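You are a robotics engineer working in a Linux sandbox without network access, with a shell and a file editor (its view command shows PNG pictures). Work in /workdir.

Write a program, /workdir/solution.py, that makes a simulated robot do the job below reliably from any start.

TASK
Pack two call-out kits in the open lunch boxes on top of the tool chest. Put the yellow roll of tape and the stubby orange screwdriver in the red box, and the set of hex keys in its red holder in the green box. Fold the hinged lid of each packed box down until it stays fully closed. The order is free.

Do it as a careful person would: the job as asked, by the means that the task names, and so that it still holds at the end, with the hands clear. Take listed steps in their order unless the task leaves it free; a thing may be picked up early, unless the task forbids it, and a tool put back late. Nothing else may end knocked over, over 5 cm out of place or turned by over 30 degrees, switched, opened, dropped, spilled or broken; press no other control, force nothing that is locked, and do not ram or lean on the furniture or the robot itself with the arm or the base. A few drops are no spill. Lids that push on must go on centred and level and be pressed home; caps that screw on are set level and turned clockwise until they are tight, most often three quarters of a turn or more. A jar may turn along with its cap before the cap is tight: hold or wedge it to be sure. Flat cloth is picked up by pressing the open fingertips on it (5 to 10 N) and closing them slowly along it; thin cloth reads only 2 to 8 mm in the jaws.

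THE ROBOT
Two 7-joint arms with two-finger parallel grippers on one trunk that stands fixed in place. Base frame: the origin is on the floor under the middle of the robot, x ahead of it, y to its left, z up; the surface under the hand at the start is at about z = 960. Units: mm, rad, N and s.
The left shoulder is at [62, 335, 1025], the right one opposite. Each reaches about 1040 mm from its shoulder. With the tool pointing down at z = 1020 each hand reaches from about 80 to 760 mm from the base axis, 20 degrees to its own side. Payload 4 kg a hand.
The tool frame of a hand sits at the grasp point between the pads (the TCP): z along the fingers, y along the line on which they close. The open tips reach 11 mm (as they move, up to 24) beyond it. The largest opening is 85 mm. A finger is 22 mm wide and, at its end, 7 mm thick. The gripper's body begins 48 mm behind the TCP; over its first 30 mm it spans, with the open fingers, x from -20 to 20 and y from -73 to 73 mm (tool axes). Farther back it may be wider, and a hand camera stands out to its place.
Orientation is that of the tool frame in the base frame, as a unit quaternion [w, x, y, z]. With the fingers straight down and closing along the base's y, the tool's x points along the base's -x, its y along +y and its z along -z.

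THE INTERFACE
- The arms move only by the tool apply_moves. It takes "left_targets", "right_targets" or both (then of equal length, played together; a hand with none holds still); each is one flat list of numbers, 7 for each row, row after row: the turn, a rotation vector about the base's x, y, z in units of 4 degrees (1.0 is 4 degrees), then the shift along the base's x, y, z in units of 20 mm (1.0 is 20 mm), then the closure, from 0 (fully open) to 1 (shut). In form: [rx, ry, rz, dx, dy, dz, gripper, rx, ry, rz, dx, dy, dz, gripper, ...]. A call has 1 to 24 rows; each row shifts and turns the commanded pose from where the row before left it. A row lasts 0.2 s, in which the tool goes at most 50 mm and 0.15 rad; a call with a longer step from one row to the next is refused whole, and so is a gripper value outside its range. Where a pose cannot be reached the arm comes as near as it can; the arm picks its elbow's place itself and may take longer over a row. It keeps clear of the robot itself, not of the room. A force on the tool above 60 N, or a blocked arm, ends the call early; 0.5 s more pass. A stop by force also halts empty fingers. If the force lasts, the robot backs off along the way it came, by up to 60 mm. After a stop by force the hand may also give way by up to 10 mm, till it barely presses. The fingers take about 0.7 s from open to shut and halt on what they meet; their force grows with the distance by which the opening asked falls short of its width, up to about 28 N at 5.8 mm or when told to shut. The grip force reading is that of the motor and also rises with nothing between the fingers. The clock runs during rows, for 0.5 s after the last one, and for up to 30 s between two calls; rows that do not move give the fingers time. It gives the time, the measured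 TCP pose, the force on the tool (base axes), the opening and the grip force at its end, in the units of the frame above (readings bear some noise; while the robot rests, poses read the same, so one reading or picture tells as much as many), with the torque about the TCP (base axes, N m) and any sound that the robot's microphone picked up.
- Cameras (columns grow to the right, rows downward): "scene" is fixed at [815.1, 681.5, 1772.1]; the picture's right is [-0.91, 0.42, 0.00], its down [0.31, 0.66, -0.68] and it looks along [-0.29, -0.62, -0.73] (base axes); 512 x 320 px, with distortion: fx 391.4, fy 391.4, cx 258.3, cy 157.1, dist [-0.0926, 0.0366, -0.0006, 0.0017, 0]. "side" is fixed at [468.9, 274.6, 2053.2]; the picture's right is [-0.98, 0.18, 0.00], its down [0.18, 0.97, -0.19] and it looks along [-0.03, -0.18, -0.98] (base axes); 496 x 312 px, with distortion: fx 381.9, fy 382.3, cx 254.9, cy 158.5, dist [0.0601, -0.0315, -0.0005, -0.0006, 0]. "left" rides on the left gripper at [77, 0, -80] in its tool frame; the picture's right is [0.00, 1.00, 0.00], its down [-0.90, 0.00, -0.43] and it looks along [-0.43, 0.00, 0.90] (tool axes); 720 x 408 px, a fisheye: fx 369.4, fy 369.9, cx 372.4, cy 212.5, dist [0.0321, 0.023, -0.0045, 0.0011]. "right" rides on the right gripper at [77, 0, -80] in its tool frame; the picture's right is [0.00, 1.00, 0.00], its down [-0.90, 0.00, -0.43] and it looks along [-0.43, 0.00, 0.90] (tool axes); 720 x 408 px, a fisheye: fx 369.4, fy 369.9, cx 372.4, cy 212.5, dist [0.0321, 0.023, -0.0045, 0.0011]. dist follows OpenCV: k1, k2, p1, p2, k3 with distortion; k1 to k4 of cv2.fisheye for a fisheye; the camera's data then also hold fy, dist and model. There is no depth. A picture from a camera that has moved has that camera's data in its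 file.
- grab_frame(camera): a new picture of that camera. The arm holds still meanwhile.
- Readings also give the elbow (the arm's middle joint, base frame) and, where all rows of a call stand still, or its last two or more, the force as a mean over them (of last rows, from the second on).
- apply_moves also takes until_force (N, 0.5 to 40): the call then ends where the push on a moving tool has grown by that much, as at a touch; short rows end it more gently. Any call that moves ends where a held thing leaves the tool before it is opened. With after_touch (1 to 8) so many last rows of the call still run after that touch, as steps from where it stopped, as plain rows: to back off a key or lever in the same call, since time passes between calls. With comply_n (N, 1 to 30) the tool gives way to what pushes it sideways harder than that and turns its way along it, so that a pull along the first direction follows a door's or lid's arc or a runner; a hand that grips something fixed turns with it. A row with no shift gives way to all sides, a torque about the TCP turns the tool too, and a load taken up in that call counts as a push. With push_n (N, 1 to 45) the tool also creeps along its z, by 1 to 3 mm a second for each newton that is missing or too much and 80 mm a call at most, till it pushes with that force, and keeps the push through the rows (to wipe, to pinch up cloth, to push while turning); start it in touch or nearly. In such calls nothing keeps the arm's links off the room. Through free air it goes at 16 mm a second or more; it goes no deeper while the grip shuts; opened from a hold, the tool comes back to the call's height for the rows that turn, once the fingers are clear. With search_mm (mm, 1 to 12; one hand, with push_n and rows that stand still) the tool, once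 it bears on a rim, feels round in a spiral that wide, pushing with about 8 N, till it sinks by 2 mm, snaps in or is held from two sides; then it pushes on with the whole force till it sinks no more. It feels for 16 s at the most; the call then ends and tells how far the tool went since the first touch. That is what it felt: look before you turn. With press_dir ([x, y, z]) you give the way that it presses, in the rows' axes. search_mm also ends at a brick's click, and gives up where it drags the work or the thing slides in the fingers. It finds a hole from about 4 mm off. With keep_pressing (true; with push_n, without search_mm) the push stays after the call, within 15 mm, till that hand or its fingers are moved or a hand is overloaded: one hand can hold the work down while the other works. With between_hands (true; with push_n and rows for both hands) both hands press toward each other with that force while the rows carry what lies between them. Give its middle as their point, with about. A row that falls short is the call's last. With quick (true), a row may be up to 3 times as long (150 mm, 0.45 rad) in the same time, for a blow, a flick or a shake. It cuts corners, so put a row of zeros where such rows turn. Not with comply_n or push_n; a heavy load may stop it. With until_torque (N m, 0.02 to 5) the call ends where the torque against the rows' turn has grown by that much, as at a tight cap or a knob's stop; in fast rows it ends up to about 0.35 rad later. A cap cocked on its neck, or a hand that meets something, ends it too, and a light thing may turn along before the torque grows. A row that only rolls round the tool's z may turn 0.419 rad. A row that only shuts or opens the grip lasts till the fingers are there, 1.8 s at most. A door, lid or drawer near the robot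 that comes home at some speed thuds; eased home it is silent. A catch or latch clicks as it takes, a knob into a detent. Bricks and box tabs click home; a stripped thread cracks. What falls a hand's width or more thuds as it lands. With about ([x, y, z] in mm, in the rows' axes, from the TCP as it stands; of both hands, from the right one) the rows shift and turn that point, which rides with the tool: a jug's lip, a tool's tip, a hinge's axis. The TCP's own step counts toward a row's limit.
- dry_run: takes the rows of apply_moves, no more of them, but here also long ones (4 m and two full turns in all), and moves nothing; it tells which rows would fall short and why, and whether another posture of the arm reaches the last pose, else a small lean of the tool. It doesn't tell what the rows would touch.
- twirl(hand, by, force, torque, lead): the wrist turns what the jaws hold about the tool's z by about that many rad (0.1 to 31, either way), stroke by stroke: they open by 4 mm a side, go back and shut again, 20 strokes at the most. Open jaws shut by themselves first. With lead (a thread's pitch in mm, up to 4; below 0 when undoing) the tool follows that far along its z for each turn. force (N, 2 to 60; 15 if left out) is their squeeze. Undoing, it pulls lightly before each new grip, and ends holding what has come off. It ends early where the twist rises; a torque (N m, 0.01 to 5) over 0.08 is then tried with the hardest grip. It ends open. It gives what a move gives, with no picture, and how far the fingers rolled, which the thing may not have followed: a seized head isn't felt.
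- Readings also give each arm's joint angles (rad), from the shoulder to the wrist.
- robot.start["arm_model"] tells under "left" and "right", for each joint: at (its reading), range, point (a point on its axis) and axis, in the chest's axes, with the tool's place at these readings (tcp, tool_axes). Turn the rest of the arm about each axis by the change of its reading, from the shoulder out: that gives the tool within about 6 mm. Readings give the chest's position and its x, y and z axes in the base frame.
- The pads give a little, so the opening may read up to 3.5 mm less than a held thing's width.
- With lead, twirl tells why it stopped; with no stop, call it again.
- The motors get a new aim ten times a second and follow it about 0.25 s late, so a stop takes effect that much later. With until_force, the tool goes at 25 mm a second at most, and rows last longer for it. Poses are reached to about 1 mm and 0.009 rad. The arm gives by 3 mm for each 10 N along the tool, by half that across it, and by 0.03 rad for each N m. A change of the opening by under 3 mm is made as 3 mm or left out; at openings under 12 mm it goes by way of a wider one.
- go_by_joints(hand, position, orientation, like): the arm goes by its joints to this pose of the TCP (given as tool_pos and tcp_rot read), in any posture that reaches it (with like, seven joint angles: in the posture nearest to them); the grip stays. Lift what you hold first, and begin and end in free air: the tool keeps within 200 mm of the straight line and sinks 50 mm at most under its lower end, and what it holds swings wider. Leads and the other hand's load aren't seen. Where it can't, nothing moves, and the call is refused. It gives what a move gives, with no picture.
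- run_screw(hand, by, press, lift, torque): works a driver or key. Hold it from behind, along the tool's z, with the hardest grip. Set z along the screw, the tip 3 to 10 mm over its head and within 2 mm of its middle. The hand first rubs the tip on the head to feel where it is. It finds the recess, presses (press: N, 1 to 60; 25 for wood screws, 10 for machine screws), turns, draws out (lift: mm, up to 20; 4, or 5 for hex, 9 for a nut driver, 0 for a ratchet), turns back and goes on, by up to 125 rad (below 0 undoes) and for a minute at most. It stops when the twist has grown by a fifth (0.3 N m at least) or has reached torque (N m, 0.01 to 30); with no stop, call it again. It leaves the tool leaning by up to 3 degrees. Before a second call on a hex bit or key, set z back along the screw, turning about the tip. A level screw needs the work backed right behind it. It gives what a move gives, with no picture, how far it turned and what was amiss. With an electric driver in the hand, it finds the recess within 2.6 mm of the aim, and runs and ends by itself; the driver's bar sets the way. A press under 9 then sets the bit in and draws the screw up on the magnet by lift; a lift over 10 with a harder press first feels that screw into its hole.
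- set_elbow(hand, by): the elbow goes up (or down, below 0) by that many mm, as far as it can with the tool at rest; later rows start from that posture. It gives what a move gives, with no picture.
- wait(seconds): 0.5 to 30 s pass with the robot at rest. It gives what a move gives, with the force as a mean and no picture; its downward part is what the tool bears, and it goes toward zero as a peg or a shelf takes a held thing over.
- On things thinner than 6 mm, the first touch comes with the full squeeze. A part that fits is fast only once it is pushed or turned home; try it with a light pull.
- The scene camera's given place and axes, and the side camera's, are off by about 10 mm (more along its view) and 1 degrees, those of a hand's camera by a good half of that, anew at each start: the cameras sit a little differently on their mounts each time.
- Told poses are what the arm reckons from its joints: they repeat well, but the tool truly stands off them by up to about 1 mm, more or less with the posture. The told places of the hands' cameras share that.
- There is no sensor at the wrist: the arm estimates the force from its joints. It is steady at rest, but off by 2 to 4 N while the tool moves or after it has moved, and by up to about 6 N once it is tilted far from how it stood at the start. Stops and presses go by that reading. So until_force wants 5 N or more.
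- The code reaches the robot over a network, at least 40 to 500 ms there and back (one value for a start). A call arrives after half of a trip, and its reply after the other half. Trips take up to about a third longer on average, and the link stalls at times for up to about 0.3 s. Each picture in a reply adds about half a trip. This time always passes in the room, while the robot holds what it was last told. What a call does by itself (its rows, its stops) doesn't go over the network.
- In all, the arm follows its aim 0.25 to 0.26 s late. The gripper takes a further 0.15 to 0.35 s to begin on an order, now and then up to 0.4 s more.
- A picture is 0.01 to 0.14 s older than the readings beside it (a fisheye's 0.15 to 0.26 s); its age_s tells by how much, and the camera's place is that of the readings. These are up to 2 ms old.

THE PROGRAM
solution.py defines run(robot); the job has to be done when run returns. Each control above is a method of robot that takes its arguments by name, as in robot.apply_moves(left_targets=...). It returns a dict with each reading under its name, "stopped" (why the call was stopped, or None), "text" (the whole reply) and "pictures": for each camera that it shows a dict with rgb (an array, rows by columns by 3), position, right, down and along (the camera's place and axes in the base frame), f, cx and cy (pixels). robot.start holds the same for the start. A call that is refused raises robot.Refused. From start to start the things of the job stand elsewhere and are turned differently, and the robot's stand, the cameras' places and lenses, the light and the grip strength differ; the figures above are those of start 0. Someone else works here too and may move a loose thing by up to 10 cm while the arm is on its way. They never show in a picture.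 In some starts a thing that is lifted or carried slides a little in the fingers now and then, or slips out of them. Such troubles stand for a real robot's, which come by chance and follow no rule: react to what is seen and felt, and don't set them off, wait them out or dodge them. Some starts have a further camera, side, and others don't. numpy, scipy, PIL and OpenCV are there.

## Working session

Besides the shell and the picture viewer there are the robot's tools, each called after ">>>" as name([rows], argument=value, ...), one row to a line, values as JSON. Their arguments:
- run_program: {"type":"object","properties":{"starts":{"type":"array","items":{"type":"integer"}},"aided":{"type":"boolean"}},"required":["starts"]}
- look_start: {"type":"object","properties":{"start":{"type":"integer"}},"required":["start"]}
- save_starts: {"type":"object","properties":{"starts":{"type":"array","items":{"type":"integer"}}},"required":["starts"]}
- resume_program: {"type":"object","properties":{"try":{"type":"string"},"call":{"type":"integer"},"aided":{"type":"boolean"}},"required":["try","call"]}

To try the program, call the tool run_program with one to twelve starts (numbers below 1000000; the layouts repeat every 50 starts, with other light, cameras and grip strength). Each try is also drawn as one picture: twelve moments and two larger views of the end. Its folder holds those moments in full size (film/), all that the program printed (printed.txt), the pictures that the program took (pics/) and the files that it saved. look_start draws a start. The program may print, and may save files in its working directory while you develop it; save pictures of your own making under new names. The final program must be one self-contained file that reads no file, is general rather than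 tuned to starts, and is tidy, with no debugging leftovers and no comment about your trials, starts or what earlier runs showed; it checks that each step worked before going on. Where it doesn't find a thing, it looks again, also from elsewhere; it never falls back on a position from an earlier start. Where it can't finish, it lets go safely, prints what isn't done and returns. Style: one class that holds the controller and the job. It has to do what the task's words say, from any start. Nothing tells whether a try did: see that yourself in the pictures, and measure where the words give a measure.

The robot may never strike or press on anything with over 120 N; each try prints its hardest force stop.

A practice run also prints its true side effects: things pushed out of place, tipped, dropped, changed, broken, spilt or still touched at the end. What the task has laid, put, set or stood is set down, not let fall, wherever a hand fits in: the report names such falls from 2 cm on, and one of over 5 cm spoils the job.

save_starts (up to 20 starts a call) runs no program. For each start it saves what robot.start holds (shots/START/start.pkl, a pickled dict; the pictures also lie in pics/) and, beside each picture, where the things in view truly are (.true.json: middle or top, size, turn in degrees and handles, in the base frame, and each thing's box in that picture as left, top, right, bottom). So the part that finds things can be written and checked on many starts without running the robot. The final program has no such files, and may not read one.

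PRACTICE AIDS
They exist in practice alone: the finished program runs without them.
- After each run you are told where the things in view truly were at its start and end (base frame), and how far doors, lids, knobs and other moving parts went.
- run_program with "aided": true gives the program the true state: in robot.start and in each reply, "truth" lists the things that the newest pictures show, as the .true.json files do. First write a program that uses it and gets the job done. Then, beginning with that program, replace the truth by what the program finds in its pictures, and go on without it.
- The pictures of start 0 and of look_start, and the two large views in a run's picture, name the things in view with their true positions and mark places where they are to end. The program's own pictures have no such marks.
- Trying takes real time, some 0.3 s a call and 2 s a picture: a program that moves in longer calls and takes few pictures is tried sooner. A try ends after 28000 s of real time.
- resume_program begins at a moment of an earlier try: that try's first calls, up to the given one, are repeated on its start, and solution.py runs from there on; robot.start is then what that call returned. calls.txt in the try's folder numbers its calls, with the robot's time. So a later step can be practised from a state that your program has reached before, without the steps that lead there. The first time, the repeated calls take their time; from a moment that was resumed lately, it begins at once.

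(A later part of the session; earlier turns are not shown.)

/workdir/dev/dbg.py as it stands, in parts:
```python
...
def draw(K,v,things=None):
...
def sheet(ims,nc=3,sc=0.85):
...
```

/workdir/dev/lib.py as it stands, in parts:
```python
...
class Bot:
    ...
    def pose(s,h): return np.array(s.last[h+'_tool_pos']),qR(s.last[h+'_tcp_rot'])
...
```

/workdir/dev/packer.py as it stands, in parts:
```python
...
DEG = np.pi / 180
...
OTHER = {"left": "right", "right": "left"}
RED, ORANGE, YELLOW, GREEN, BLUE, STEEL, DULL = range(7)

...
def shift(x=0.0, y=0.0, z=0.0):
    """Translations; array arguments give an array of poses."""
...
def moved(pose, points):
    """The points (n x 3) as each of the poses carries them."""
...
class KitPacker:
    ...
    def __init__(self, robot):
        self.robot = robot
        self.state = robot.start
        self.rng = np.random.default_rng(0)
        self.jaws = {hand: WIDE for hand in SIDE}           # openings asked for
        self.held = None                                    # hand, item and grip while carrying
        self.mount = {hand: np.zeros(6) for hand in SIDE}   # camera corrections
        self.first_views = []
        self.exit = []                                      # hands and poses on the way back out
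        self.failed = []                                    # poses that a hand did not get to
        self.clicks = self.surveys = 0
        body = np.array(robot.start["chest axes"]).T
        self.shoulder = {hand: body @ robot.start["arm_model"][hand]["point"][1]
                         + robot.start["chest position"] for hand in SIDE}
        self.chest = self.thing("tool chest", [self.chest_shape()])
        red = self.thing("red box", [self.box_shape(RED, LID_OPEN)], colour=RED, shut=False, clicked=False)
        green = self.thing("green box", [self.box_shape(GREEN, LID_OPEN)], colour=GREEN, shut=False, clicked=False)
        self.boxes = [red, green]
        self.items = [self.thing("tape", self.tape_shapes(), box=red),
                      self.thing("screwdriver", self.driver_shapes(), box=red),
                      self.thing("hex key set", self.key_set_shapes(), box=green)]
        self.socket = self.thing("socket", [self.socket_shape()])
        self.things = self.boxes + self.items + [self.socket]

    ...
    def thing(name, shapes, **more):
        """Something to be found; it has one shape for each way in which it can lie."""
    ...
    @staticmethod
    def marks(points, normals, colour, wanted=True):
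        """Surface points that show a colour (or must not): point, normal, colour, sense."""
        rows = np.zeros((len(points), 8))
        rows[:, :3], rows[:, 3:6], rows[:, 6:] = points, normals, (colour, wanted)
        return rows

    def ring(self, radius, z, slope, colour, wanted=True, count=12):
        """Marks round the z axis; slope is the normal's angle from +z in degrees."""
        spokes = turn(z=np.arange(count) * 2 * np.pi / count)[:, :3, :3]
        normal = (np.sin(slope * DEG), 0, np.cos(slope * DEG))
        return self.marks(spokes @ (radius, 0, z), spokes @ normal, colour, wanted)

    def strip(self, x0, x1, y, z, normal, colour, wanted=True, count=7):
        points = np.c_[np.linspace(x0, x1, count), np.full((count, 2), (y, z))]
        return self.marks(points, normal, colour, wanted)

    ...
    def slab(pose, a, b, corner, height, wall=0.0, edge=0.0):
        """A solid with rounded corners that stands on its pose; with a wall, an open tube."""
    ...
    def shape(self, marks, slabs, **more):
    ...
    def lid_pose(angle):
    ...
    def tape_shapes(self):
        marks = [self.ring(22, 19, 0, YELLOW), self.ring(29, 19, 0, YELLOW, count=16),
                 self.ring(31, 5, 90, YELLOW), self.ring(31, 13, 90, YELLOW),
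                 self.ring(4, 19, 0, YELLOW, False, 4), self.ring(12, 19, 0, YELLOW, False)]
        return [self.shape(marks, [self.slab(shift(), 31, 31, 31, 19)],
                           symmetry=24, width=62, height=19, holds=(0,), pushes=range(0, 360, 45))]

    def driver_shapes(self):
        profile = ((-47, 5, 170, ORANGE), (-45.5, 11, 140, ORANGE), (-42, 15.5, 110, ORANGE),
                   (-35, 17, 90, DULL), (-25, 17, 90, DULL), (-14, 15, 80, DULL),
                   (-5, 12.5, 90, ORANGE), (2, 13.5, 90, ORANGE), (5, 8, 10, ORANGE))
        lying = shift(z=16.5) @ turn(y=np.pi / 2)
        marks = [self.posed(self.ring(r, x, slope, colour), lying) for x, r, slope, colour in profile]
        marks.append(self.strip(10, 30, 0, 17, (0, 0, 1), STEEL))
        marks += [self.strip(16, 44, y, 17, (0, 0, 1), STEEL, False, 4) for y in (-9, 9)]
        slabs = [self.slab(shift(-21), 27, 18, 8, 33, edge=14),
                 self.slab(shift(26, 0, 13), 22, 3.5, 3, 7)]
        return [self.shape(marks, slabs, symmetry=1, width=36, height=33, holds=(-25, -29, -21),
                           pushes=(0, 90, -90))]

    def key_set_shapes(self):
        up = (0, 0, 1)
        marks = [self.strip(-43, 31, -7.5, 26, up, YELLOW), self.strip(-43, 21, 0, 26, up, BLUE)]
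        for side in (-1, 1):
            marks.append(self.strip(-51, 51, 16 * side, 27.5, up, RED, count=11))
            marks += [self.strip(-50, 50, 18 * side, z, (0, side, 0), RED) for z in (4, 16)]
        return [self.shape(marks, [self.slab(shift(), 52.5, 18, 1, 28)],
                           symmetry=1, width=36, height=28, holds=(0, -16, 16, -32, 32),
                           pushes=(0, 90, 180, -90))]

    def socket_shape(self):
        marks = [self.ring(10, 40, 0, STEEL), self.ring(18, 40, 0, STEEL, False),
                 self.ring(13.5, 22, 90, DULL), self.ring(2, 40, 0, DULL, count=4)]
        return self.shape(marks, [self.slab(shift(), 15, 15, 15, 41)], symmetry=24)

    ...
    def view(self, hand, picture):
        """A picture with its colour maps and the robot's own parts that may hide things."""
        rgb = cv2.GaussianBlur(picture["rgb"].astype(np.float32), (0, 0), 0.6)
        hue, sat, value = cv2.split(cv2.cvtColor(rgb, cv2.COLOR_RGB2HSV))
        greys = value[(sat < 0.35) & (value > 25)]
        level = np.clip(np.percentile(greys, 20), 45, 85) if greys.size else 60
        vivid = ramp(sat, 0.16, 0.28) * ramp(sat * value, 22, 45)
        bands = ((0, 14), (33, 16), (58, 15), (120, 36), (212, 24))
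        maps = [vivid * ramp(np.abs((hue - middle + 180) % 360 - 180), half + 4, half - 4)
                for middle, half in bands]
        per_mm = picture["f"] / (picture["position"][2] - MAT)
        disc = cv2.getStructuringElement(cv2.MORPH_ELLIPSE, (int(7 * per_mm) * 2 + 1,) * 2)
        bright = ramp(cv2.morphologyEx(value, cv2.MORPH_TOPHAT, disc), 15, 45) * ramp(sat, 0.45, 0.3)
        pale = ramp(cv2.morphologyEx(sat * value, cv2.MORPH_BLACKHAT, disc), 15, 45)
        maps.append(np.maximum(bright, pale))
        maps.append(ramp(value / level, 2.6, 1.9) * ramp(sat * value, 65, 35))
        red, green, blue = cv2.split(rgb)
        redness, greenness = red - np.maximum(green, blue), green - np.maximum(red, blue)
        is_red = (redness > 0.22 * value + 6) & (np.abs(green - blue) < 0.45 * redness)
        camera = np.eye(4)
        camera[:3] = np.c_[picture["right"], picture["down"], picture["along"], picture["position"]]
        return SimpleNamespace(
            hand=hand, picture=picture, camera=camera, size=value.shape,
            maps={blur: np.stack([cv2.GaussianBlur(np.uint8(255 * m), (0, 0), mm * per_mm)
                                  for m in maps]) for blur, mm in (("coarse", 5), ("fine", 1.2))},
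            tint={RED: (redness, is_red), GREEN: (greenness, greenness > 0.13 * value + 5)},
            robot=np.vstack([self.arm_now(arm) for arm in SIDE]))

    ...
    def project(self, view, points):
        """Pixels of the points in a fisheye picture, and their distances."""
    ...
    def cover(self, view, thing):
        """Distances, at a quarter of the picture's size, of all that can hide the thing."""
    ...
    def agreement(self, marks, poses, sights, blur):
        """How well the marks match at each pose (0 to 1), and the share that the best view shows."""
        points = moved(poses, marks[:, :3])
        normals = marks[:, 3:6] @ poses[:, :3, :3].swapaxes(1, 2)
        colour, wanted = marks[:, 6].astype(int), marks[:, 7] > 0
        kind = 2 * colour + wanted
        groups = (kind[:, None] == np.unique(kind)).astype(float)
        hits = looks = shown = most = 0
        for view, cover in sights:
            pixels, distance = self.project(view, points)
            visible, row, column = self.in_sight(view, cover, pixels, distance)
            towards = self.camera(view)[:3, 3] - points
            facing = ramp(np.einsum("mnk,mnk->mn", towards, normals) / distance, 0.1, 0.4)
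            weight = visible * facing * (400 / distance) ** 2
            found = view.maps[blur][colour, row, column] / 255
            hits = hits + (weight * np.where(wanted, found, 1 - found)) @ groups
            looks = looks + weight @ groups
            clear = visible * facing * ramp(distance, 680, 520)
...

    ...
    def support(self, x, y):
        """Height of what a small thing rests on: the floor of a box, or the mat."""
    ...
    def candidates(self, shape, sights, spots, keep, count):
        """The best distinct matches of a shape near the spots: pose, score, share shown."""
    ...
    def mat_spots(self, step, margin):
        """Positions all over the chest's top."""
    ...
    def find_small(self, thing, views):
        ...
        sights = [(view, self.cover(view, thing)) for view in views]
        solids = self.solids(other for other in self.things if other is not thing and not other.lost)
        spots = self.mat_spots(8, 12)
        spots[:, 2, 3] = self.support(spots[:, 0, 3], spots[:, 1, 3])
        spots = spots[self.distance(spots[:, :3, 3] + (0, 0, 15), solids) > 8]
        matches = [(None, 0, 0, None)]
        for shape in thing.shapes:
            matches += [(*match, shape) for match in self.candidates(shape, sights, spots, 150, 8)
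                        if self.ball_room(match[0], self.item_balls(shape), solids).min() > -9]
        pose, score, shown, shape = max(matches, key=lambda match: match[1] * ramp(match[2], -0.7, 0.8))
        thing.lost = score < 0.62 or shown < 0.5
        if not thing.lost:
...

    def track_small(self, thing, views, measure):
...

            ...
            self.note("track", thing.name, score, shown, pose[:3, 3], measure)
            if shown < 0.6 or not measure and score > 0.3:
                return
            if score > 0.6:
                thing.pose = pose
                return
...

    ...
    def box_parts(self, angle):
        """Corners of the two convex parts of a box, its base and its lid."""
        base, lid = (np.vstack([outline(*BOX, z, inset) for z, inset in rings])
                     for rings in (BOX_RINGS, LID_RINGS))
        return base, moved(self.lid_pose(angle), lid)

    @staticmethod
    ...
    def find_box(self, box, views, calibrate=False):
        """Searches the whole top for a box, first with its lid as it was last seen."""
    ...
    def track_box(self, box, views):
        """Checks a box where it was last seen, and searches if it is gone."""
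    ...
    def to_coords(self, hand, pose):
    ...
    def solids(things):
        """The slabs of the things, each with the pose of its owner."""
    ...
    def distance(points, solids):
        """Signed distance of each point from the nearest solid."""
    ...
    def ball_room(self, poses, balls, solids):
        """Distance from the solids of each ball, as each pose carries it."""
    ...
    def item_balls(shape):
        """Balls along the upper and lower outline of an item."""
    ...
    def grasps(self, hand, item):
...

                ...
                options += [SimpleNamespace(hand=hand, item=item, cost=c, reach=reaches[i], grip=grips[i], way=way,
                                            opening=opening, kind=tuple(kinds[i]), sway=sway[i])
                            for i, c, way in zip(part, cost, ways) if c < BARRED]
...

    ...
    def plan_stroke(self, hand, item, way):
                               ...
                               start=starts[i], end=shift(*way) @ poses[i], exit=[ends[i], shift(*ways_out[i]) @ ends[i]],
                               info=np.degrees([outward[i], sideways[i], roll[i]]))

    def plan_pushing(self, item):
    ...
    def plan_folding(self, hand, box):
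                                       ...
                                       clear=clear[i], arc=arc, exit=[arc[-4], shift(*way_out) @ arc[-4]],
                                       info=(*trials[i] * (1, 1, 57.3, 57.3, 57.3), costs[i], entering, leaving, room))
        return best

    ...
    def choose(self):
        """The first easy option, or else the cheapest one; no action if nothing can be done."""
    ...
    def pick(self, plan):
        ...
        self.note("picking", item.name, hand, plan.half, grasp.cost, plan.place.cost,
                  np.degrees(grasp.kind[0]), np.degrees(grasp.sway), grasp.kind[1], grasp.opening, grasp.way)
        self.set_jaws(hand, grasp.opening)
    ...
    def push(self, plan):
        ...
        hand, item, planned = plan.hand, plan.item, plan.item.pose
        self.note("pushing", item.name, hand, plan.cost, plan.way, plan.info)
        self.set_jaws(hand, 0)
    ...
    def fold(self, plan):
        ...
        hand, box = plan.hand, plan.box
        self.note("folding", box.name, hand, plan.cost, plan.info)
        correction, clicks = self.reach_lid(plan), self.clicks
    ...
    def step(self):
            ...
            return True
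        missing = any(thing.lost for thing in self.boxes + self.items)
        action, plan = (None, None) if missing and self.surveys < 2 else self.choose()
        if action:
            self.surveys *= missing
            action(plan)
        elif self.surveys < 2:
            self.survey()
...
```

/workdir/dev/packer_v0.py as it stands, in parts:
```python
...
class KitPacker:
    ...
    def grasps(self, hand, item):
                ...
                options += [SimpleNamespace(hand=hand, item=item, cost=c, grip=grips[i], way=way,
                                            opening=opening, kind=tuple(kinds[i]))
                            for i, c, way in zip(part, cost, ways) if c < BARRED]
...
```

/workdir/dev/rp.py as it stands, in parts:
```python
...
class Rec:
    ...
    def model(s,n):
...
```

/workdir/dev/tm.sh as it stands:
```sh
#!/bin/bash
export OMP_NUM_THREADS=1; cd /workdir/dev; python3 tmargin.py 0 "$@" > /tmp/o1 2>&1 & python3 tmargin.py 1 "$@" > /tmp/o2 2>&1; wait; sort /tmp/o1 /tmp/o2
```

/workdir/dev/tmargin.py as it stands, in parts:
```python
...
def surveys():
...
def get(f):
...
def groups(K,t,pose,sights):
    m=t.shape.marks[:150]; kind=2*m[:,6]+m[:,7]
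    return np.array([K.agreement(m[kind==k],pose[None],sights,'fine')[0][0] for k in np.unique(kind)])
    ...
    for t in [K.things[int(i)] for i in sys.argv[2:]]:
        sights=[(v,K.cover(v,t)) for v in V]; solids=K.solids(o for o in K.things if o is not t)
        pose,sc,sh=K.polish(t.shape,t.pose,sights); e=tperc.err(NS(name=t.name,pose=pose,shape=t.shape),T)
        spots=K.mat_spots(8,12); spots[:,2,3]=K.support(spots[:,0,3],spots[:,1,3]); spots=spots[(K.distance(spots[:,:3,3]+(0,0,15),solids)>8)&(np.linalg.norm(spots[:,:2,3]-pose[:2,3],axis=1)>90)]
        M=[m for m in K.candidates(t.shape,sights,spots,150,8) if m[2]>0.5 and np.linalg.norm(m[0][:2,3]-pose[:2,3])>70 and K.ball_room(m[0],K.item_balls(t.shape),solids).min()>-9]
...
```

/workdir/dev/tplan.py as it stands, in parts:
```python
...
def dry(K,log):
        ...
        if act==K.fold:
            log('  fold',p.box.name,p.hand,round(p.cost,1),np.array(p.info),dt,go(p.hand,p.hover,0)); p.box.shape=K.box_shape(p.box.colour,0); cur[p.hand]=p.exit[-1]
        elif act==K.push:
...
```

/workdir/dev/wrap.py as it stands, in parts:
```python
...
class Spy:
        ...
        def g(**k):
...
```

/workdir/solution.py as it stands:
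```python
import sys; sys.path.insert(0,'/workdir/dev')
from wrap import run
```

View /tmp/b.png

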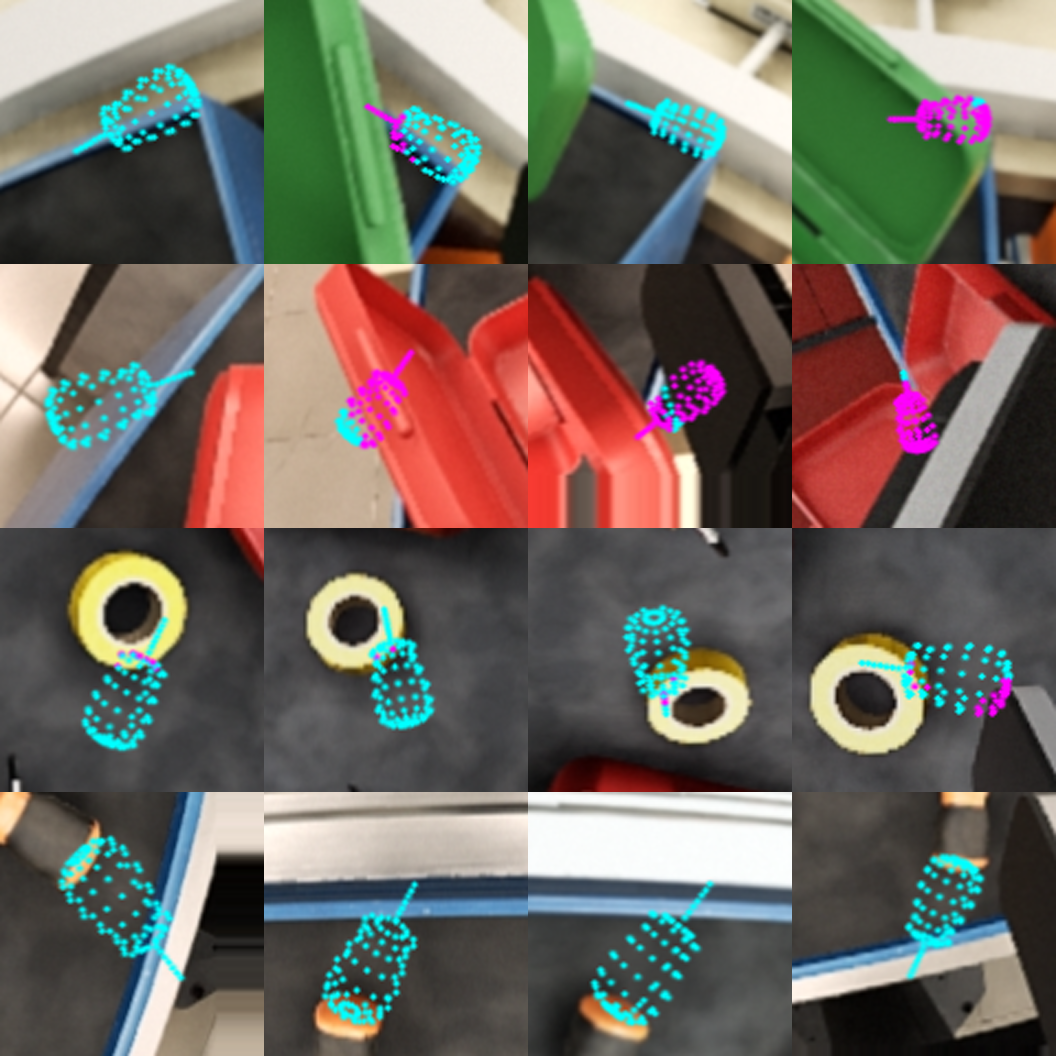

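```bash
cd /workdir/dev; cat > ed.py <<'E'
class Ed:
    def __init__(s,f='/workdir/dev/packer.py'): s.f=f; s.s=open(f).read()
    def rep(s,a,b,n=1):
        assert s.s.count(a)==n,(s.s.count(a),a)
        s.s=s.s.replace(a,b)
    def block(s,first,nxt,new):
        i=s.s.index(first); j=s.s.index(nxt,i) if nxt else len(s.s)
        s.s=s.s[:i]+new+s.s[j:]
    def save(s): open(s.f,'w').write(s.s)
E
python3 - <<'E'
from ed import *
e=Ed(); rep=e.rep
rep('''    def marks(points, normals, colour, wanted=True):
        """Surface points that show a colour (or must not): point, normal, colour, sense."""''','''    def marks(points, normals, colour, patch=1):
        """Surface points with their normal, colour and patch; patch 0 must not show the colour."""''')
rep("(colour, wanted)\n","(colour, patch)\n")
rep("def ring(self, radius, z, slope, colour, wanted=True, count=12):","def ring(self, radius, z, slope, colour, patch=1, count=12):")
rep("spokes @ normal, colour, wanted)","spokes @ normal, colour, patch)")
rep("normal, colour, wanted=True, count=7):","normal, colour, patch=1, count=7):")
rep("return self.marks(points, normal, colour, wanted)","return self.marks(points, normal, colour, patch)")
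rep("YELLOW, False, 4), self.ring(12, 19, 0, YELLOW, False)]","YELLOW, 0, 4), self.ring(12, 19, 0, YELLOW, 0)]")
rep("STEEL, False, 4)","STEEL, 0, 4)"); rep("STEEL, False),","STEEL, 0),")
rep("(-5, 12.5, 90, ORANGE), (2, 13.5, 90, ORANGE), (5, 8, 10, ORANGE))","(-5, 12.5, 90, ORANGE, 2), (2, 13.5, 90, ORANGE, 2), (5, 8, 10, ORANGE, 2))")
rep("self.ring(r, x, slope, colour), lying) for x, r, slope, colour in profile]","self.ring(radius, x, *look), lying) for x, radius, *look in profile]")
rep("kind = 2 * colour + wanted","kind = 3 * colour + marks[:, 7]")
rep("shown = most = 0","shown = 0")
rep('''        """How well the marks match at each pose (0 to 1), and the share that the best view shows."""''','''        """How well all patches match at each pose (0 to 1), and the share that the best view shows."""''')
rep("symmetry=24, width=62,","symmetry=24, least=0.58, width=62,")
rep("symmetry=1, width=36, height=33,","symmetry=1, least=0.58, width=36, height=33,")
rep("symmetry=1, width=36, height=28,","symmetry=1, least=0.45, width=36, height=28,")
rep("15, 15, 15, 41)], symmetry=24)","15, 15, 15, 41)], symmetry=24, least=0.62)")
rep("solids = self.solids(other for other in self.things if other is not thing and not other.lost)","solids = self.solids(other for other in [self.chest] + self.things if other is not thing and not other.lost)")
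rep("(0, 0, 15), solids) > 8]","(0, 0, 22), solids) > 8]")
rep("solids).min() > -9]","solids).min() > -7]")
rep("matches = [(None, 0, 0, None)]","matches = [(None, 0, 0, thing.shape)]")
rep("thing.lost = score < 0.62 or shown < 0.5","thing.lost = score < shape.least or shown < 0.5")
rep("not measure and score > 0.3:","not measure and score > thing.shape.least / 2:")
rep("            if score > 0.6:\n","            if score > thing.shape.least:\n")
rep("greenness > 0.13 * value + 5","greenness > 0.08 * value + 5")
rep('''        """Corners of the two convex parts of a box, its base and its lid."""''','''        """Corners of the convex parts of a box: its base and its lid, as one part if that is down."""''')
rep('''        return base, moved(self.lid_pose(angle), lid)
''','''        parts = base, moved(self.lid_pose(angle), lid)
        return parts if angle > 15 * DEG else [np.vstack(parts)]
''')
e.save()
E
sed -i 's/kind=2\*m/kind=3*m/; s/solids=K.solids(o for o in K.things if/solids=K.solids(o for o in [K.chest]+K.things if/; s/(0,0,15)/(0,0,22)/; s/>-9/>-7/' tmargin.py; ./tm.sh 3 5
cat > /tmp/s.py <<'E'
import sys; sys.path.insert(0,'/workdir/dev')
from rp import *
R=Rec('012_start57')
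for ns in ((156,157),(160,163,166,170,173,176),(181,182),(96,97)):
    K=R.model(ns[-1]); V=[R.view(n) for n in ns]
    for b in K.boxes: b.lost=False; K.track_box(b,V)
    K.find_box(K.boxes[1],V)
R=Rec('011_start21')
for ns in ((26,27),(30,31),(72,73),(192,193)):
    K=R.model(ns[-1]); V=[R.view(n) for n in ns]
    for b in K.boxes: b.lost=False; K.track_box(b,V)
E
OMP_NUM_THREADS=1 python3 /tmp/s.py
```

```text
007_start0/ scre 0.88 [0.92 0.84 0.94 0.75 0.96] e[-0.5  0.5 -0.5] false 0.30 sock 0.91 [0.99 0.79 0.96] e[0.8 1.3 0. ] false 0.67
007_start7/ scre 0.89 [0.93 0.77 0.98 0.86 0.92] e[-0.3  0.2 -2. ] false 0.00 sock 0.92 [0.98 0.85 0.94] e[-0.7  1.8  0. ] false 0.73
007_start8/ scre 0.86 [0.87 0.76 0.92 0.8  0.96] e[-1.7  0.4 -1.4] false 0.25 sock 0.93 [0.97 0.85 0.98] e[ 0.2 -0.1  0. ] false 0.55
008_start52 scre 0.93 [0.91 0.91 1.01 0.91 0.93] e[ 0.6  0.9 -1.6] false 0.27 sock 0.93 [1.   0.9  0.88] e[1.5 1.  0. ] false 0.59
008_start53 scre 0.91 [0.9  0.83 1.   0.88 0.95] e[-1.7  0.6 -0.4] false 0.31 sock 0.80 [0.95 0.59 0.93] e[0.5 0.8 0. ] false 0.57
008_start55 scre 0.92 [0.98 0.89 0.98 0.86 0.91] e[ 0.6 -0.   0.1] false 0.00 sock 0.93 [0.99 0.83 0.96] e[-0.4 -0.5  0. ] false 0.60
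008_start59 scre 0.90 [0.92 0.79 0.97 0.89 0.96] e[-1.3 -0.1  1.2] false 0.00 sock 0.96 [1.   0.91 0.99] e[0.6 0.4 0. ] false 0.57
008_start72 scre 0.86 [0.75 0.89 1.   0.75 0.91] e[0.2 0.6 1.4] false 0.48 sock 0.92 [1.   0.85 0.9 ] e[-0.4  1.3  0. ] false 0.68
008_start73 scre 0.91 [0.98 0.78 0.99 0.89 0.93] e[ 2.8 -1.9 -0.7] false 0.00 sock 0.92 [0.99 0.9  0.88] e[2.  0.4 0. ] false 0.64
008_start76 scre 0.86 [0.79 0.76 0.98 0.87 0.94] e[-0.2  1.8  1.3] false 0.32 sock 0.77 [0.99 0.49 0.93] e[-0.   1.4  0. ] false 0.66
008_start81 scre 0.85 [0.88 0.7  1.   0.76 0.93] e[ 1.3 -0.8  0.6] false 0.37 sock 0.90 [1.   0.77 0.93] e[-0.5 -0.4  0. ] false 0.66
011_start21 scre 0.92 [0.92 0.83 0.99 0.89 0.97] e[ 2.  -0.  -1.5] false 0.35 sock 0.86 [0.99 0.82 0.78] e[1.4 2.2 0. ] false 0.65
011_start7/ scre 0.94 [0.96 0.86 1.   0.92 0.95] e[0.4 0.4 0.9] false 0.00 sock 0.89 [1.01 0.84 0.84] e[-0.3  2.   0. ] false 0.66
012_start51 scre 0.92 [0.98 0.89 1.01 0.76 0.97] e[-0.7 -1.2  0.2] false 0.29 sock 0.89 [1.   0.81 0.88] e[0.  0.8 0. ] false 0.78
012_start57 scre 0.94 [0.93 0.93 1.01 0.92 0.91] e[ 0.5 -1.  -0.3] false 0.37 sock 0.93 [0.98 0.9  0.9 ] e[-0.8  1.1  0. ] false 0.59
      track red box 75 75 0 [562.6 237.3 960. ] 1.24
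      track green box 192 163 16 [ 612.5 -253.9  960. ] 0.27
      search green box 0.78 2.96
      track red box 297 287 0 [562.7 233.  960. ] 1.61
      track green box 346 316 11 [ 611.5 -253.1  960. ] 2.95
      search green box 0.86 3.86
      track red box 89 83 1 [563.5 233.1 960. ] 1.64
      track green box 160 142 18 [ 612.  -253.3  960. ] 2.57
      search green box 0.80 0.84
      track red box 192 178 0 [563.  234.2 960. ] 0.80
      track green box 128 128 0 [ 611.6 -253.3  960. ] 105.83
      search green box 0.86 105.99
      track red box 109 65 0 [685.6 239.7 960. ] 105.16
      track green box 93 93 0 [ 716.  -215.9  960. ] 104.56
      track red box 121 77 0 [686.  239.8 960. ] 105.17
      track green box 93 93 0 [ 715.9 -216.2  960. ] 104.63
      track red box 97 51 0 [685.7 239.2 960. ] 105.13
      track green box 107 106 0 [ 715.9 -215.7  960. ] 104.77
      track red box 114 86 0 [684.9 240.5 960. ] 104.76
      track green box 170 165 0 [ 714.5 -215.2  960. ] 0.59
```

```bash
cd /workdir/dev; export OMP_NUM_THREADS=1; cat > /tmp/s.py <<'E'
import sys; sys.path.insert(0,'/workdir/dev')
from tmargin import *
np.set_printoptions(precision=2); ims=[]
for f in [f for f in surveys() if any(k in f for k in('start76','start51','start53','7_start7'))]:
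    K,V,T=get(f); t=K.socket; pose=t.pose
    sights=[(v,K.cover(v,t)) for v in V]; solids=K.solids(o for o in [K.chest]+K.things if o is not t)
    spots=K.mat_spots(8,12); spots[:,2,3]=K.support(spots[:,0,3],spots[:,1,3]); spots=spots[(K.distance(spots[:,:3,3]+(0,0,22),solids)>8)&(np.linalg.norm(spots[:,:2,3]-pose[:2,3],axis=1)>90)]
    M=[m for m in K.candidates(t.shape,sights,spots,150,8) if m[2]>0.5 and np.linalg.norm(m[0][:2,3]-pose[:2,3])>70 and K.ball_room(m[0],K.item_balls(t.shape),solids).min()>-7]
    for p,k in ((pose,4),(M[0][0],2)):
      t.pose=p; print(f,(np.linalg.inv(K.chest.pose)@t.pose)[:3,3],groups(K,t,t.pose,sights))
      sh=[K.agreement(t.shape.marks,t.pose[None],[s],'fine')[1][0]*1/K.project(s[0],p[None,:3,3])[1][0] for s in sights]
      for i in np.argsort(sh)[::-1][:k]:
        v=V[i]; c=K.project(v,t.pose[None,:3,3]+(0,0,25))[0][0]
        ims.append(cv2.resize(cv2.getRectSubPix(draw(K,v,[t]) if k==2 else np.ascontiguousarray(v.picture['rgb'][:,:,::-1]),(70,70),tuple(map(float,c))),None,fx=3,fy=3,interpolation=cv2.INTER_CUBIC))
cv2.imwrite('/tmp/b.png',sheet(ims,6,1))
E
python3 /tmp/s.py
```

```text
../runs/007_start7/survey.pkl [121.  -42.5   0. ] [0.98 0.85 0.94]
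../runs/007_start7/survey.pkl [ -7. 152.   0.] [0.99 0.49 0.8 ]
../runs/008_start53/survey.pkl [205.5   1.    0. ] [0.95 0.59 0.93]
../runs/008_start53/survey.pkl [  52. -328.    0.] [0.88 0.3  0.7 ]
../runs/008_start76/survey.pkl [168.    1.5   0. ] [0.99 0.47 0.94]
../runs/008_start76/survey.pkl [198. 141.   0.] [0.84 0.42 0.81]
../runs/012_start51/rec.pkl [156.  -0.   0.] [1.   0.81 0.88]
../runs/012_start51/rec.pkl [193.5 145.5   0. ] [0.74 0.76 0.85]
```

View /tmp/b.png

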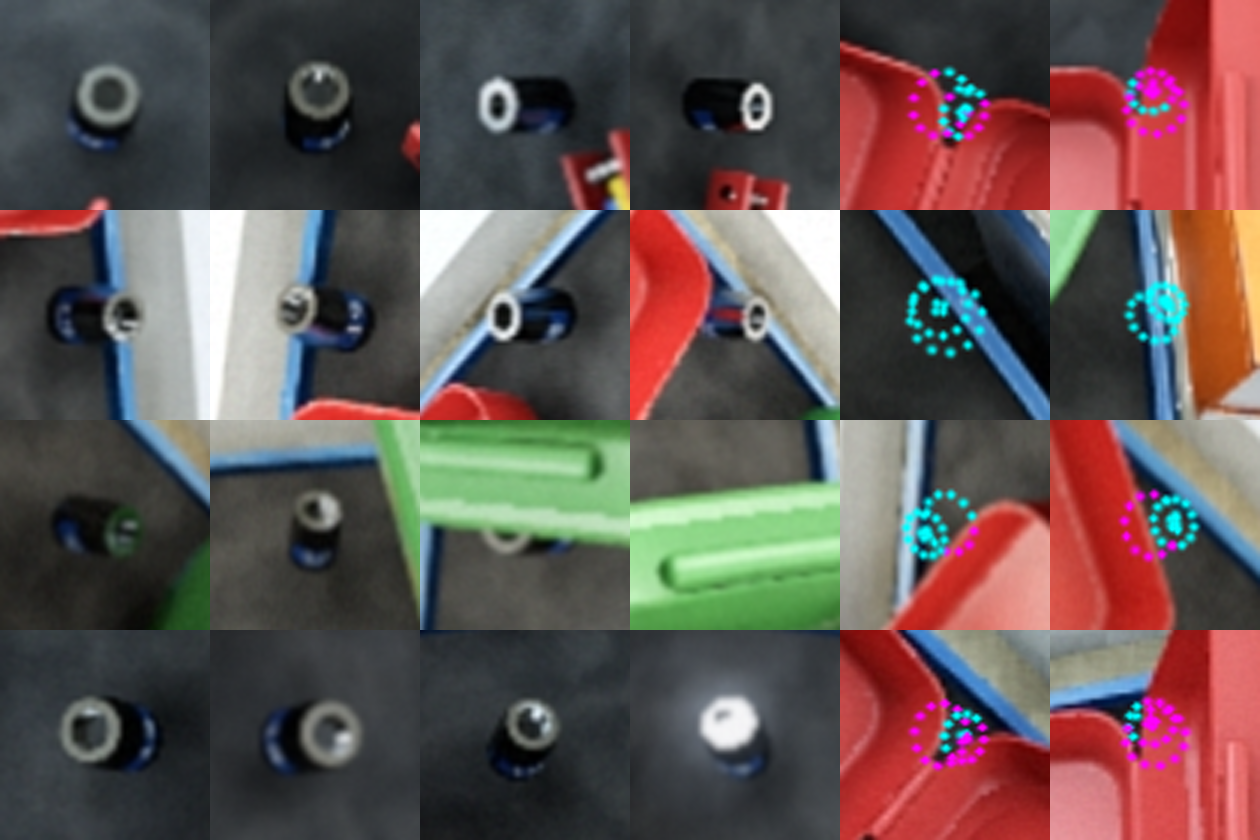

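```bash
cd /workdir/dev; python3 - <<'E'
from ed import *
e=Ed(); rep=e.rep
rep("BLUE, STEEL, DULL = range(7)","BLUE, SHINY, STEEL, DULL = range(8)")
rep("        maps.append(np.maximum(bright, pale))\n","        maps += [bright, np.maximum(bright, pale)]\n")
rep("self.ring(10, 40, 0, STEEL), self.ring(18, 40, 0, STEEL, 0),","self.ring(10, 40, 0, SHINY), self.ring(18, 40, 0, SHINY, 0),")
rep("        return self.shape(marks, [self.slab(shift(), 15, 15, 15, 41)]","        marks[0][:, 7] = 1 + np.arange(12) // 4\n        return self.shape(marks, [self.slab(shift(), 15, 15, 15, 41)]")
rep("kind = 3 * colour + marks[:, 7]","kind = 4 * colour + marks[:, 7]")
e.save()
E
sed -i 's/kind=3\*m/kind=4*m/' tmargin.py; ./tm.sh 5
```

```text
007_start0/ sock 0.86 [0.99 0.77 0.81 0.8  0.96] e[0.8 1.3 0. ] false 0.39
007_start7/ sock 0.89 [0.98 0.83 0.86 0.86 0.94] e[-0.7  1.8  0. ] false 0.34
007_start8/ sock 0.90 [0.97 0.85 0.86 0.84 0.98] e[ 0.2 -0.1  0. ] false 0.36
008_start52 sock 0.92 [1.   0.87 0.9  0.95 0.88] e[1. 1. 0.] false 0.39
008_start53 sock 0.68 [0.96 0.35 0.89 0.51 0.93] e[0.5 0.8 0. ] false 0.45
008_start55 sock 0.89 [1.   0.8  0.89 0.85 0.94] e[ 0.6 -0.   0. ] false 0.42
008_start59 sock 0.94 [1.   0.89 0.94 0.91 0.98] e[ 0.6 -0.1  0. ] false 0.43
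008_start72 sock 0.89 [1.01 0.82 0.89 0.85 0.9 ] e[-0.4  1.3  0. ] false 0.44
008_start73 sock 0.93 [1.   0.93 0.96 0.91 0.85] e[ 1.  -0.6  0. ] false 0.38
008_start76 sock 0.61 [0.99 0.3  0.65 0.48 0.94] e[-1.   0.8  0. ] false 0.47
008_start81 sock 0.82 [1.   0.74 0.85 0.61 0.93] e[-1.  -0.4  0. ] false 0.50
011_start21 sock 0.84 [1.   0.78 0.87 0.83 0.75] e[1.4 1.2 0. ] false 0.49
011_start7/ sock 0.88 [1.01 0.79 0.86 0.91 0.83] e[-0.8  2.   0. ] false 0.37
012_start51 sock 0.86 [1.   0.81 0.82 0.8  0.88] e[0.  0.3 0. ] false 0.35
012_start57 sock 0.92 [0.99 0.91 0.94 0.89 0.87] e[-0.8  0.1  0. ] false 0.42
```

```bash
cd /workdir/dev; python3 - <<'E'
from ed import *
e=Ed(); rep=e.rep
rep("symmetry=24, least=0.62)","symmetry=24, least=0.53)")
rep('''        missing = any(thing.lost for thing in self.boxes + self.items)
        action, plan = (None, None) if missing and self.surveys < 2 else self.choose()
        if action:
            self.surveys *= missing
            action(plan)
''','''        missing = {thing.name for thing in self.things if thing.lost}
        if missing - self.missing:
            self.surveys = 0
        self.missing = missing
        action, plan = (None, None) if missing and self.surveys < 2 else self.choose()
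        if action:
            self.surveys = self.surveys if missing else 0
            action(plan)
''')
rep('''        self.clicks = self.surveys = 0
''','''        self.missing = set()                                # names of the things being looked for
        self.clicks = self.surveys = 0
''')
rep(''', kind=tuple(kinds[i]), sway=sway[i])''',''', kind=tuple(kinds[i]))''')
rep(''',
                               info=np.degrees([outward[i], sideways[i], roll[i]]))''',')')
rep(''',
                                       info=(*trials[i] * (1, 1, 57.3, 57.3, 57.3), costs[i], entering, leaving, room))''',')')
rep("np.degrees(grasp.sway), ","np.degrees(np.arcsin(grasp.reach[2, 1])), ")
rep("plan.way, plan.info)","plan.way, np.degrees(self.to_coords(hand, plan.start)[3:]))")
rep("plan.cost, plan.info)","plan.cost, np.degrees(self.to_coords(hand, plan.clear)[3:]))")
e.save()
e=Ed('/workdir/dev/tplan.py'); e.rep("np.array(p.info),",""); e.rep("p.info,",""); e.rep("g.sway]","np.arcsin(g.reach[2,1])]"); e.save()
E
cat > build.py <<'E'
import ast,sys
if sys.argv[1]=='dev':
    import shutil,time,os
    d=f'/workdir/dev/snap/{int(time.time())}'; os.makedirs(d); [shutil.copy(f'/workdir/dev/{f}',d) for f in('packer.py','wrap.py')]
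    open('/workdir/solution.py','w').write(f"import sys; sys.path.insert(0,'{d}')\nfrom wrap import run\n"); sys.exit()
s=open('/workdir/dev/packer.py').read(); L=s.split('\n'); drop=set()
for n in ast.walk(ast.parse(s)):
    if isinstance(n,ast.Expr) and isinstance(n.value,ast.Call) and getattr(n.value.func,'attr','')=='note': drop|=set(range(n.lineno-1,n.end_lineno))
    if isinstance(n,ast.FunctionDef) and n.name=='note': drop|=set(range(n.lineno-2,n.end_lineno))
out='\n'.join(l for i,l in enumerate(L) if i not in drop); compile(out,'s','exec'); assert 'note' not in out
open('/workdir/solution.py','w').write(out); print(len(out.split('\n')),'lines; longest',max(map(len,out.split('\n'))))
E
python3 build.py final; python3 -m pyflakes ../solution.py 2>&1 | head
```

```text
1370 lines; longest 123
python3.13: No module named pyflakes
```

>>> run_program(starts=[104,105])

```text
start 104: the program ran to its end; ended at 372 s after 195 calls; force stops 0; side effects: hex key set was let fall 4 cm into its place; picture: runs/013_start104/film.png
truly, at the start (base frame, mm): insulating tape middle [449.0, -19.0, 969.0], turned 43.0 degrees; lunch box middle [495.0, 229.0, 981.0], turned 4.0 degrees; stubby screwdriver middle [663.0, -54.0, 976.0], turned 14.0 degrees; lunch box lid middle [486.0, 340.0, 1070.0], turned to 105.0 degrees (shut 0.0, open 105.0); hex key set middle [450.0, -231.0, 974.0], turned 70.0 degrees; lunch box middle [623.0, -229.0, 981.0], turned -29.0 degrees; second lunch box lid middle [677.0, -131.0, 1070.0], turned to 105.0 degrees (shut 0.0, open 105.0); top tool chest drawer middle [511.0, 0.0, 872.0], slid to 0.0 (shut 0.0, open 375.0)
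truly, at the end (base frame, mm): insulating tape middle [449.0, 236.0, 973.0], turned -12.0 degrees; lunch box middle [495.0, 229.0, 981.0], turned 4.0 degrees; stubby screwdriver middle [518.0, 225.0, 980.0], turned -132.0 degrees; lunch box lid middle [495.0, 226.0, 1027.0], turned to -0.0 degrees (shut 0.0, open 105.0); hex key set middle [425.0, -156.0, 978.0], turned 103.0 degrees; lunch box middle [623.0, -229.0, 981.0], turned -29.0 degrees; second lunch box lid middle [677.0, -131.0, 1070.0], turned to 105.0 degrees (shut 0.0, open 105.0)
truly, parts that move: lunch box lid turns from 0 (shut) to 105 (open) degrees: 105 at the start, -0 to 105 on the way, -0 at the end; second lunch box lid turns from 0 (shut) to 105 (open) degrees: 105 at the start, 105 to 105 on the way, 105 at the end; top tool chest drawer slides from 0 (shut) to 375 (open) mm: 0 at the start, 0 to 0 on the way, 0 at the end; top left relay cabinet drawer slides from 0 (shut) to 125 (open) mm: 0 at the start, 0 to 0 on the way, 0 at the end; second left relay cabinet drawer slides from 0 (shut) to 125 (open) mm: 0 at the start, 0 to 0 on the way, 0 at the end
Setback: things are not where they were round the hex key set.
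Setback: things are not where they were round the hex key set.
Setback: the hex key set slipped out of the fingers.
Not done: the hex key set is not in the green box; the green box is not shut.

start 105: the program ran to its end; ended at 321 s after 172 calls; force stops 0; side effects: none; picture: runs/013_start105/film.png
truly, at the start (base frame, mm): insulating tape middle [426.0, 221.0, 969.0], turned -168.0 degrees; lunch box middle [649.0, 192.0, 981.0], turned 73.0 degrees; stubby screwdriver middle [632.0, -66.0, 976.0], turned 6.0 degrees; lunch box lid middle [542.0, 225.0, 1070.0], turned to 105.0 degrees (shut 0.0, open 105.0); hex key set middle [494.0, 9.0, 974.0], turned -142.0 degrees; lunch box middle [651.0, -224.0, 981.0], turned -32.0 degrees; second lunch box lid middle [711.0, -130.0, 1070.0], turned to 105.0 degrees (shut 0.0, open 105.0)
truly, at the end (base frame, mm): insulating tape middle [661.0, 233.0, 973.0], turned -122.0 degrees; lunch box middle [649.0, 192.0, 981.0], turned 73.0 degrees; stubby screwdriver middle [651.0, 167.0, 980.0], turned 27.0 degrees; lunch box lid middle [652.0, 191.0, 1027.0], turned to -0.0 degrees (shut 0.0, open 105.0); hex key set middle [640.0, -217.0, 978.0], turned 163.0 degrees; lunch box middle [651.0, -224.0, 981.0], turned -32.0 degrees; second lunch box lid middle [649.0, -226.0, 1027.0], turned to -0.0 degrees (shut 0.0, open 105.0)
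truly, parts that move: lunch box lid turns from 0 (shut) to 105 (open) degrees: 105 at the start, -0 to 105 on the way, -0 at the end; second lunch box lid turns from 0 (shut) to 105 (open) degrees: 105 at the start, -0 to 105 on the way, -0 at the end; top tool chest drawer slides from 0 (shut) to 375 (open) mm: 0 at the start, 0 to 0 on the way, 0 at the end; top left relay cabinet drawer slides from 0 (shut) to 125 (open) mm: 0 at the start, 0 to 0 on the way, 0 at the end; second left relay cabinet drawer slides from 0 (shut) to 125 (open) mm: 0 at the start, 0 to 0 on the way, 0 at the end; top second relay cabinet drawer slides from 0 (shut) to 125 (open) mm: 0 at the start, 0 to 0 on the way, 0 at the end; third left relay cabinet drawer slides from 0 (shut) to 125 (open) mm: 0 at the start, 0 to 0 on the way, 0 at the end; bottom left relay cabinet drawer slides from 0 (shut) to 125 (open) mm: 0 at the start, 0 to 0 on the way, 0 at the end
Setback: things are not where they were round the tape.
Both kits are packed and shut.
```

```bash
cd /workdir/runs/013_start104; ls pics | tr '\n' ' '; cut -c1-150 calls.txt | sed -n 22,66p
```

```text
000_left.json 000_left.png 000_right.json 000_right.png 000_scene.json 000_scene.png 000_side.json 000_side.png 007_right.json 007_right.png 011_right.json 011_right.png 015_right.json 015_right.png 020_left.json 020_left.png 024_left.json 024_left.png 028_left.json 028_left.png 035_left.json 035_left.png 036_right.json 036_right.png 040_left.json 040_left.png 041_right.json 041_right.png 044_left.json 044_left.png 045_right.json 045_right.png 052_left.json 052_left.png 053_right.json 053_right.png 057_left.json 057_left.png 058_right.json 058_right.png 066_left.json 066_left.png 067_right.json 067_right.png 076_left.json 076_left.png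 077_right.json 077_right.png 084_left.json 084_left.png 085_right.json 085_right.png 088_left.json 088_left.png 089_right.json 089_right.png 094_left.json 094_left.png 095_right.json 095_right.png 098_left.json 098_left.png 099_right.json 099_right.png 108_left.json 108_left.png 109_right.json 109_right.png 112_right.json 112_right.png 116_right.json 116_right.png 119_right.json 119_right.png 124_left.json 124_left.png 128_left.json 128_left.png 131_left.json 131_left.png 136_left.json 136_left.png 139_left.json 139_left.png 143_left.json 143_left.png 146_left.json 146_left.png 151_left.json 151_left.png 154_left.json 154_left.png 159_right.json 159_right.png 162_right.json 162_right.png 166_right.json 166_right.png 169_right.json 169_right.png 174_right.json 174_right.png 177_right.json 177_right.png 184_left.json 184_left.png 185_right.json 185_right.png 188_left.json 188_left.png 189_right.json 189_right.png 197_left.json 197_left.png 198_right.json 198_right.png 206_left.json 206_left.png 207_right.json 207_right.png 213_left.json 213_left.png 214_right.json 214_right.png 221_left.json 221_left.png 222_right.json 222_right.png 226_left.json 226_left.png 227_right.json 227_right.png 22 56.7 s apply_moves
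23 60.0 s apply_moves
24 63.1 s apply_moves
25 64.3 s wait
26 64.4 s grab_frame
27 64.7 s grab_frame
28 67.6 s apply_moves
29 68.7 s wait
30 68.8 s grab_frame
31 69.1 s grab_frame
32 70.8 s apply_moves
33 72.0 s wait
34 72.1 s grab_frame
35 72.4 s grab_frame
36 77.0 s apply_moves
37 80.1 s apply_moves
38 85.3 s apply_moves
39 86.4 s wait
40 86.6 s grab_frame
41 86.9 s grab_frame
42 89.7 s apply_moves
43 90.9 s wait
44 91.0 s grab_frame
45 91.4 s grab_frame
46 93.8 s apply_moves
47 96.3 s apply_moves
48 98.5 s apply_moves
49 104.0 s apply_moves
50 105.1 s wait
51 105.2 s grab_frame
52 105.6 s grab_frame
53 109.6 s apply_moves
54 112.2 s apply_moves
55 113.5 s wait
56 115.7 s apply_moves
57 117.7 s apply_moves
58 118.9 s wait
59 119.0 s grab_frame
60 119.3 s grab_frame
61 123.2 s apply_moves
62 127.6 s apply_moves
63 131.0 s apply_moves
64 132.1 s wait
65 132.2 s grab_frame
66 132.5 s grab_frame
```

```bash
cd /workdir/dev; cat > pics.py <<'E'
import sys,glob,cv2,numpy as np
ims=[]
for n in sys.argv[2:]:
    f=glob.glob(f'/workdir/runs/{sys.argv[1]}*/pics/{int(n):03d}_*.png')[0]; im=cv2.imread(f); cv2.putText(im,f.split('/')[-1],(5,20),0,0.7,(0,255,255),2); ims.append(im)
ims+=[0*ims[0]]*(len(ims)%2)
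cv2.imwrite('/tmp/a.png',np.vstack([np.hstack(ims[i:i+2]) for i in range(0,len(ims),2)]))
E
python3 pics.py 013_start104 85 95 99 109 112 116
```

```text
(no output)
```

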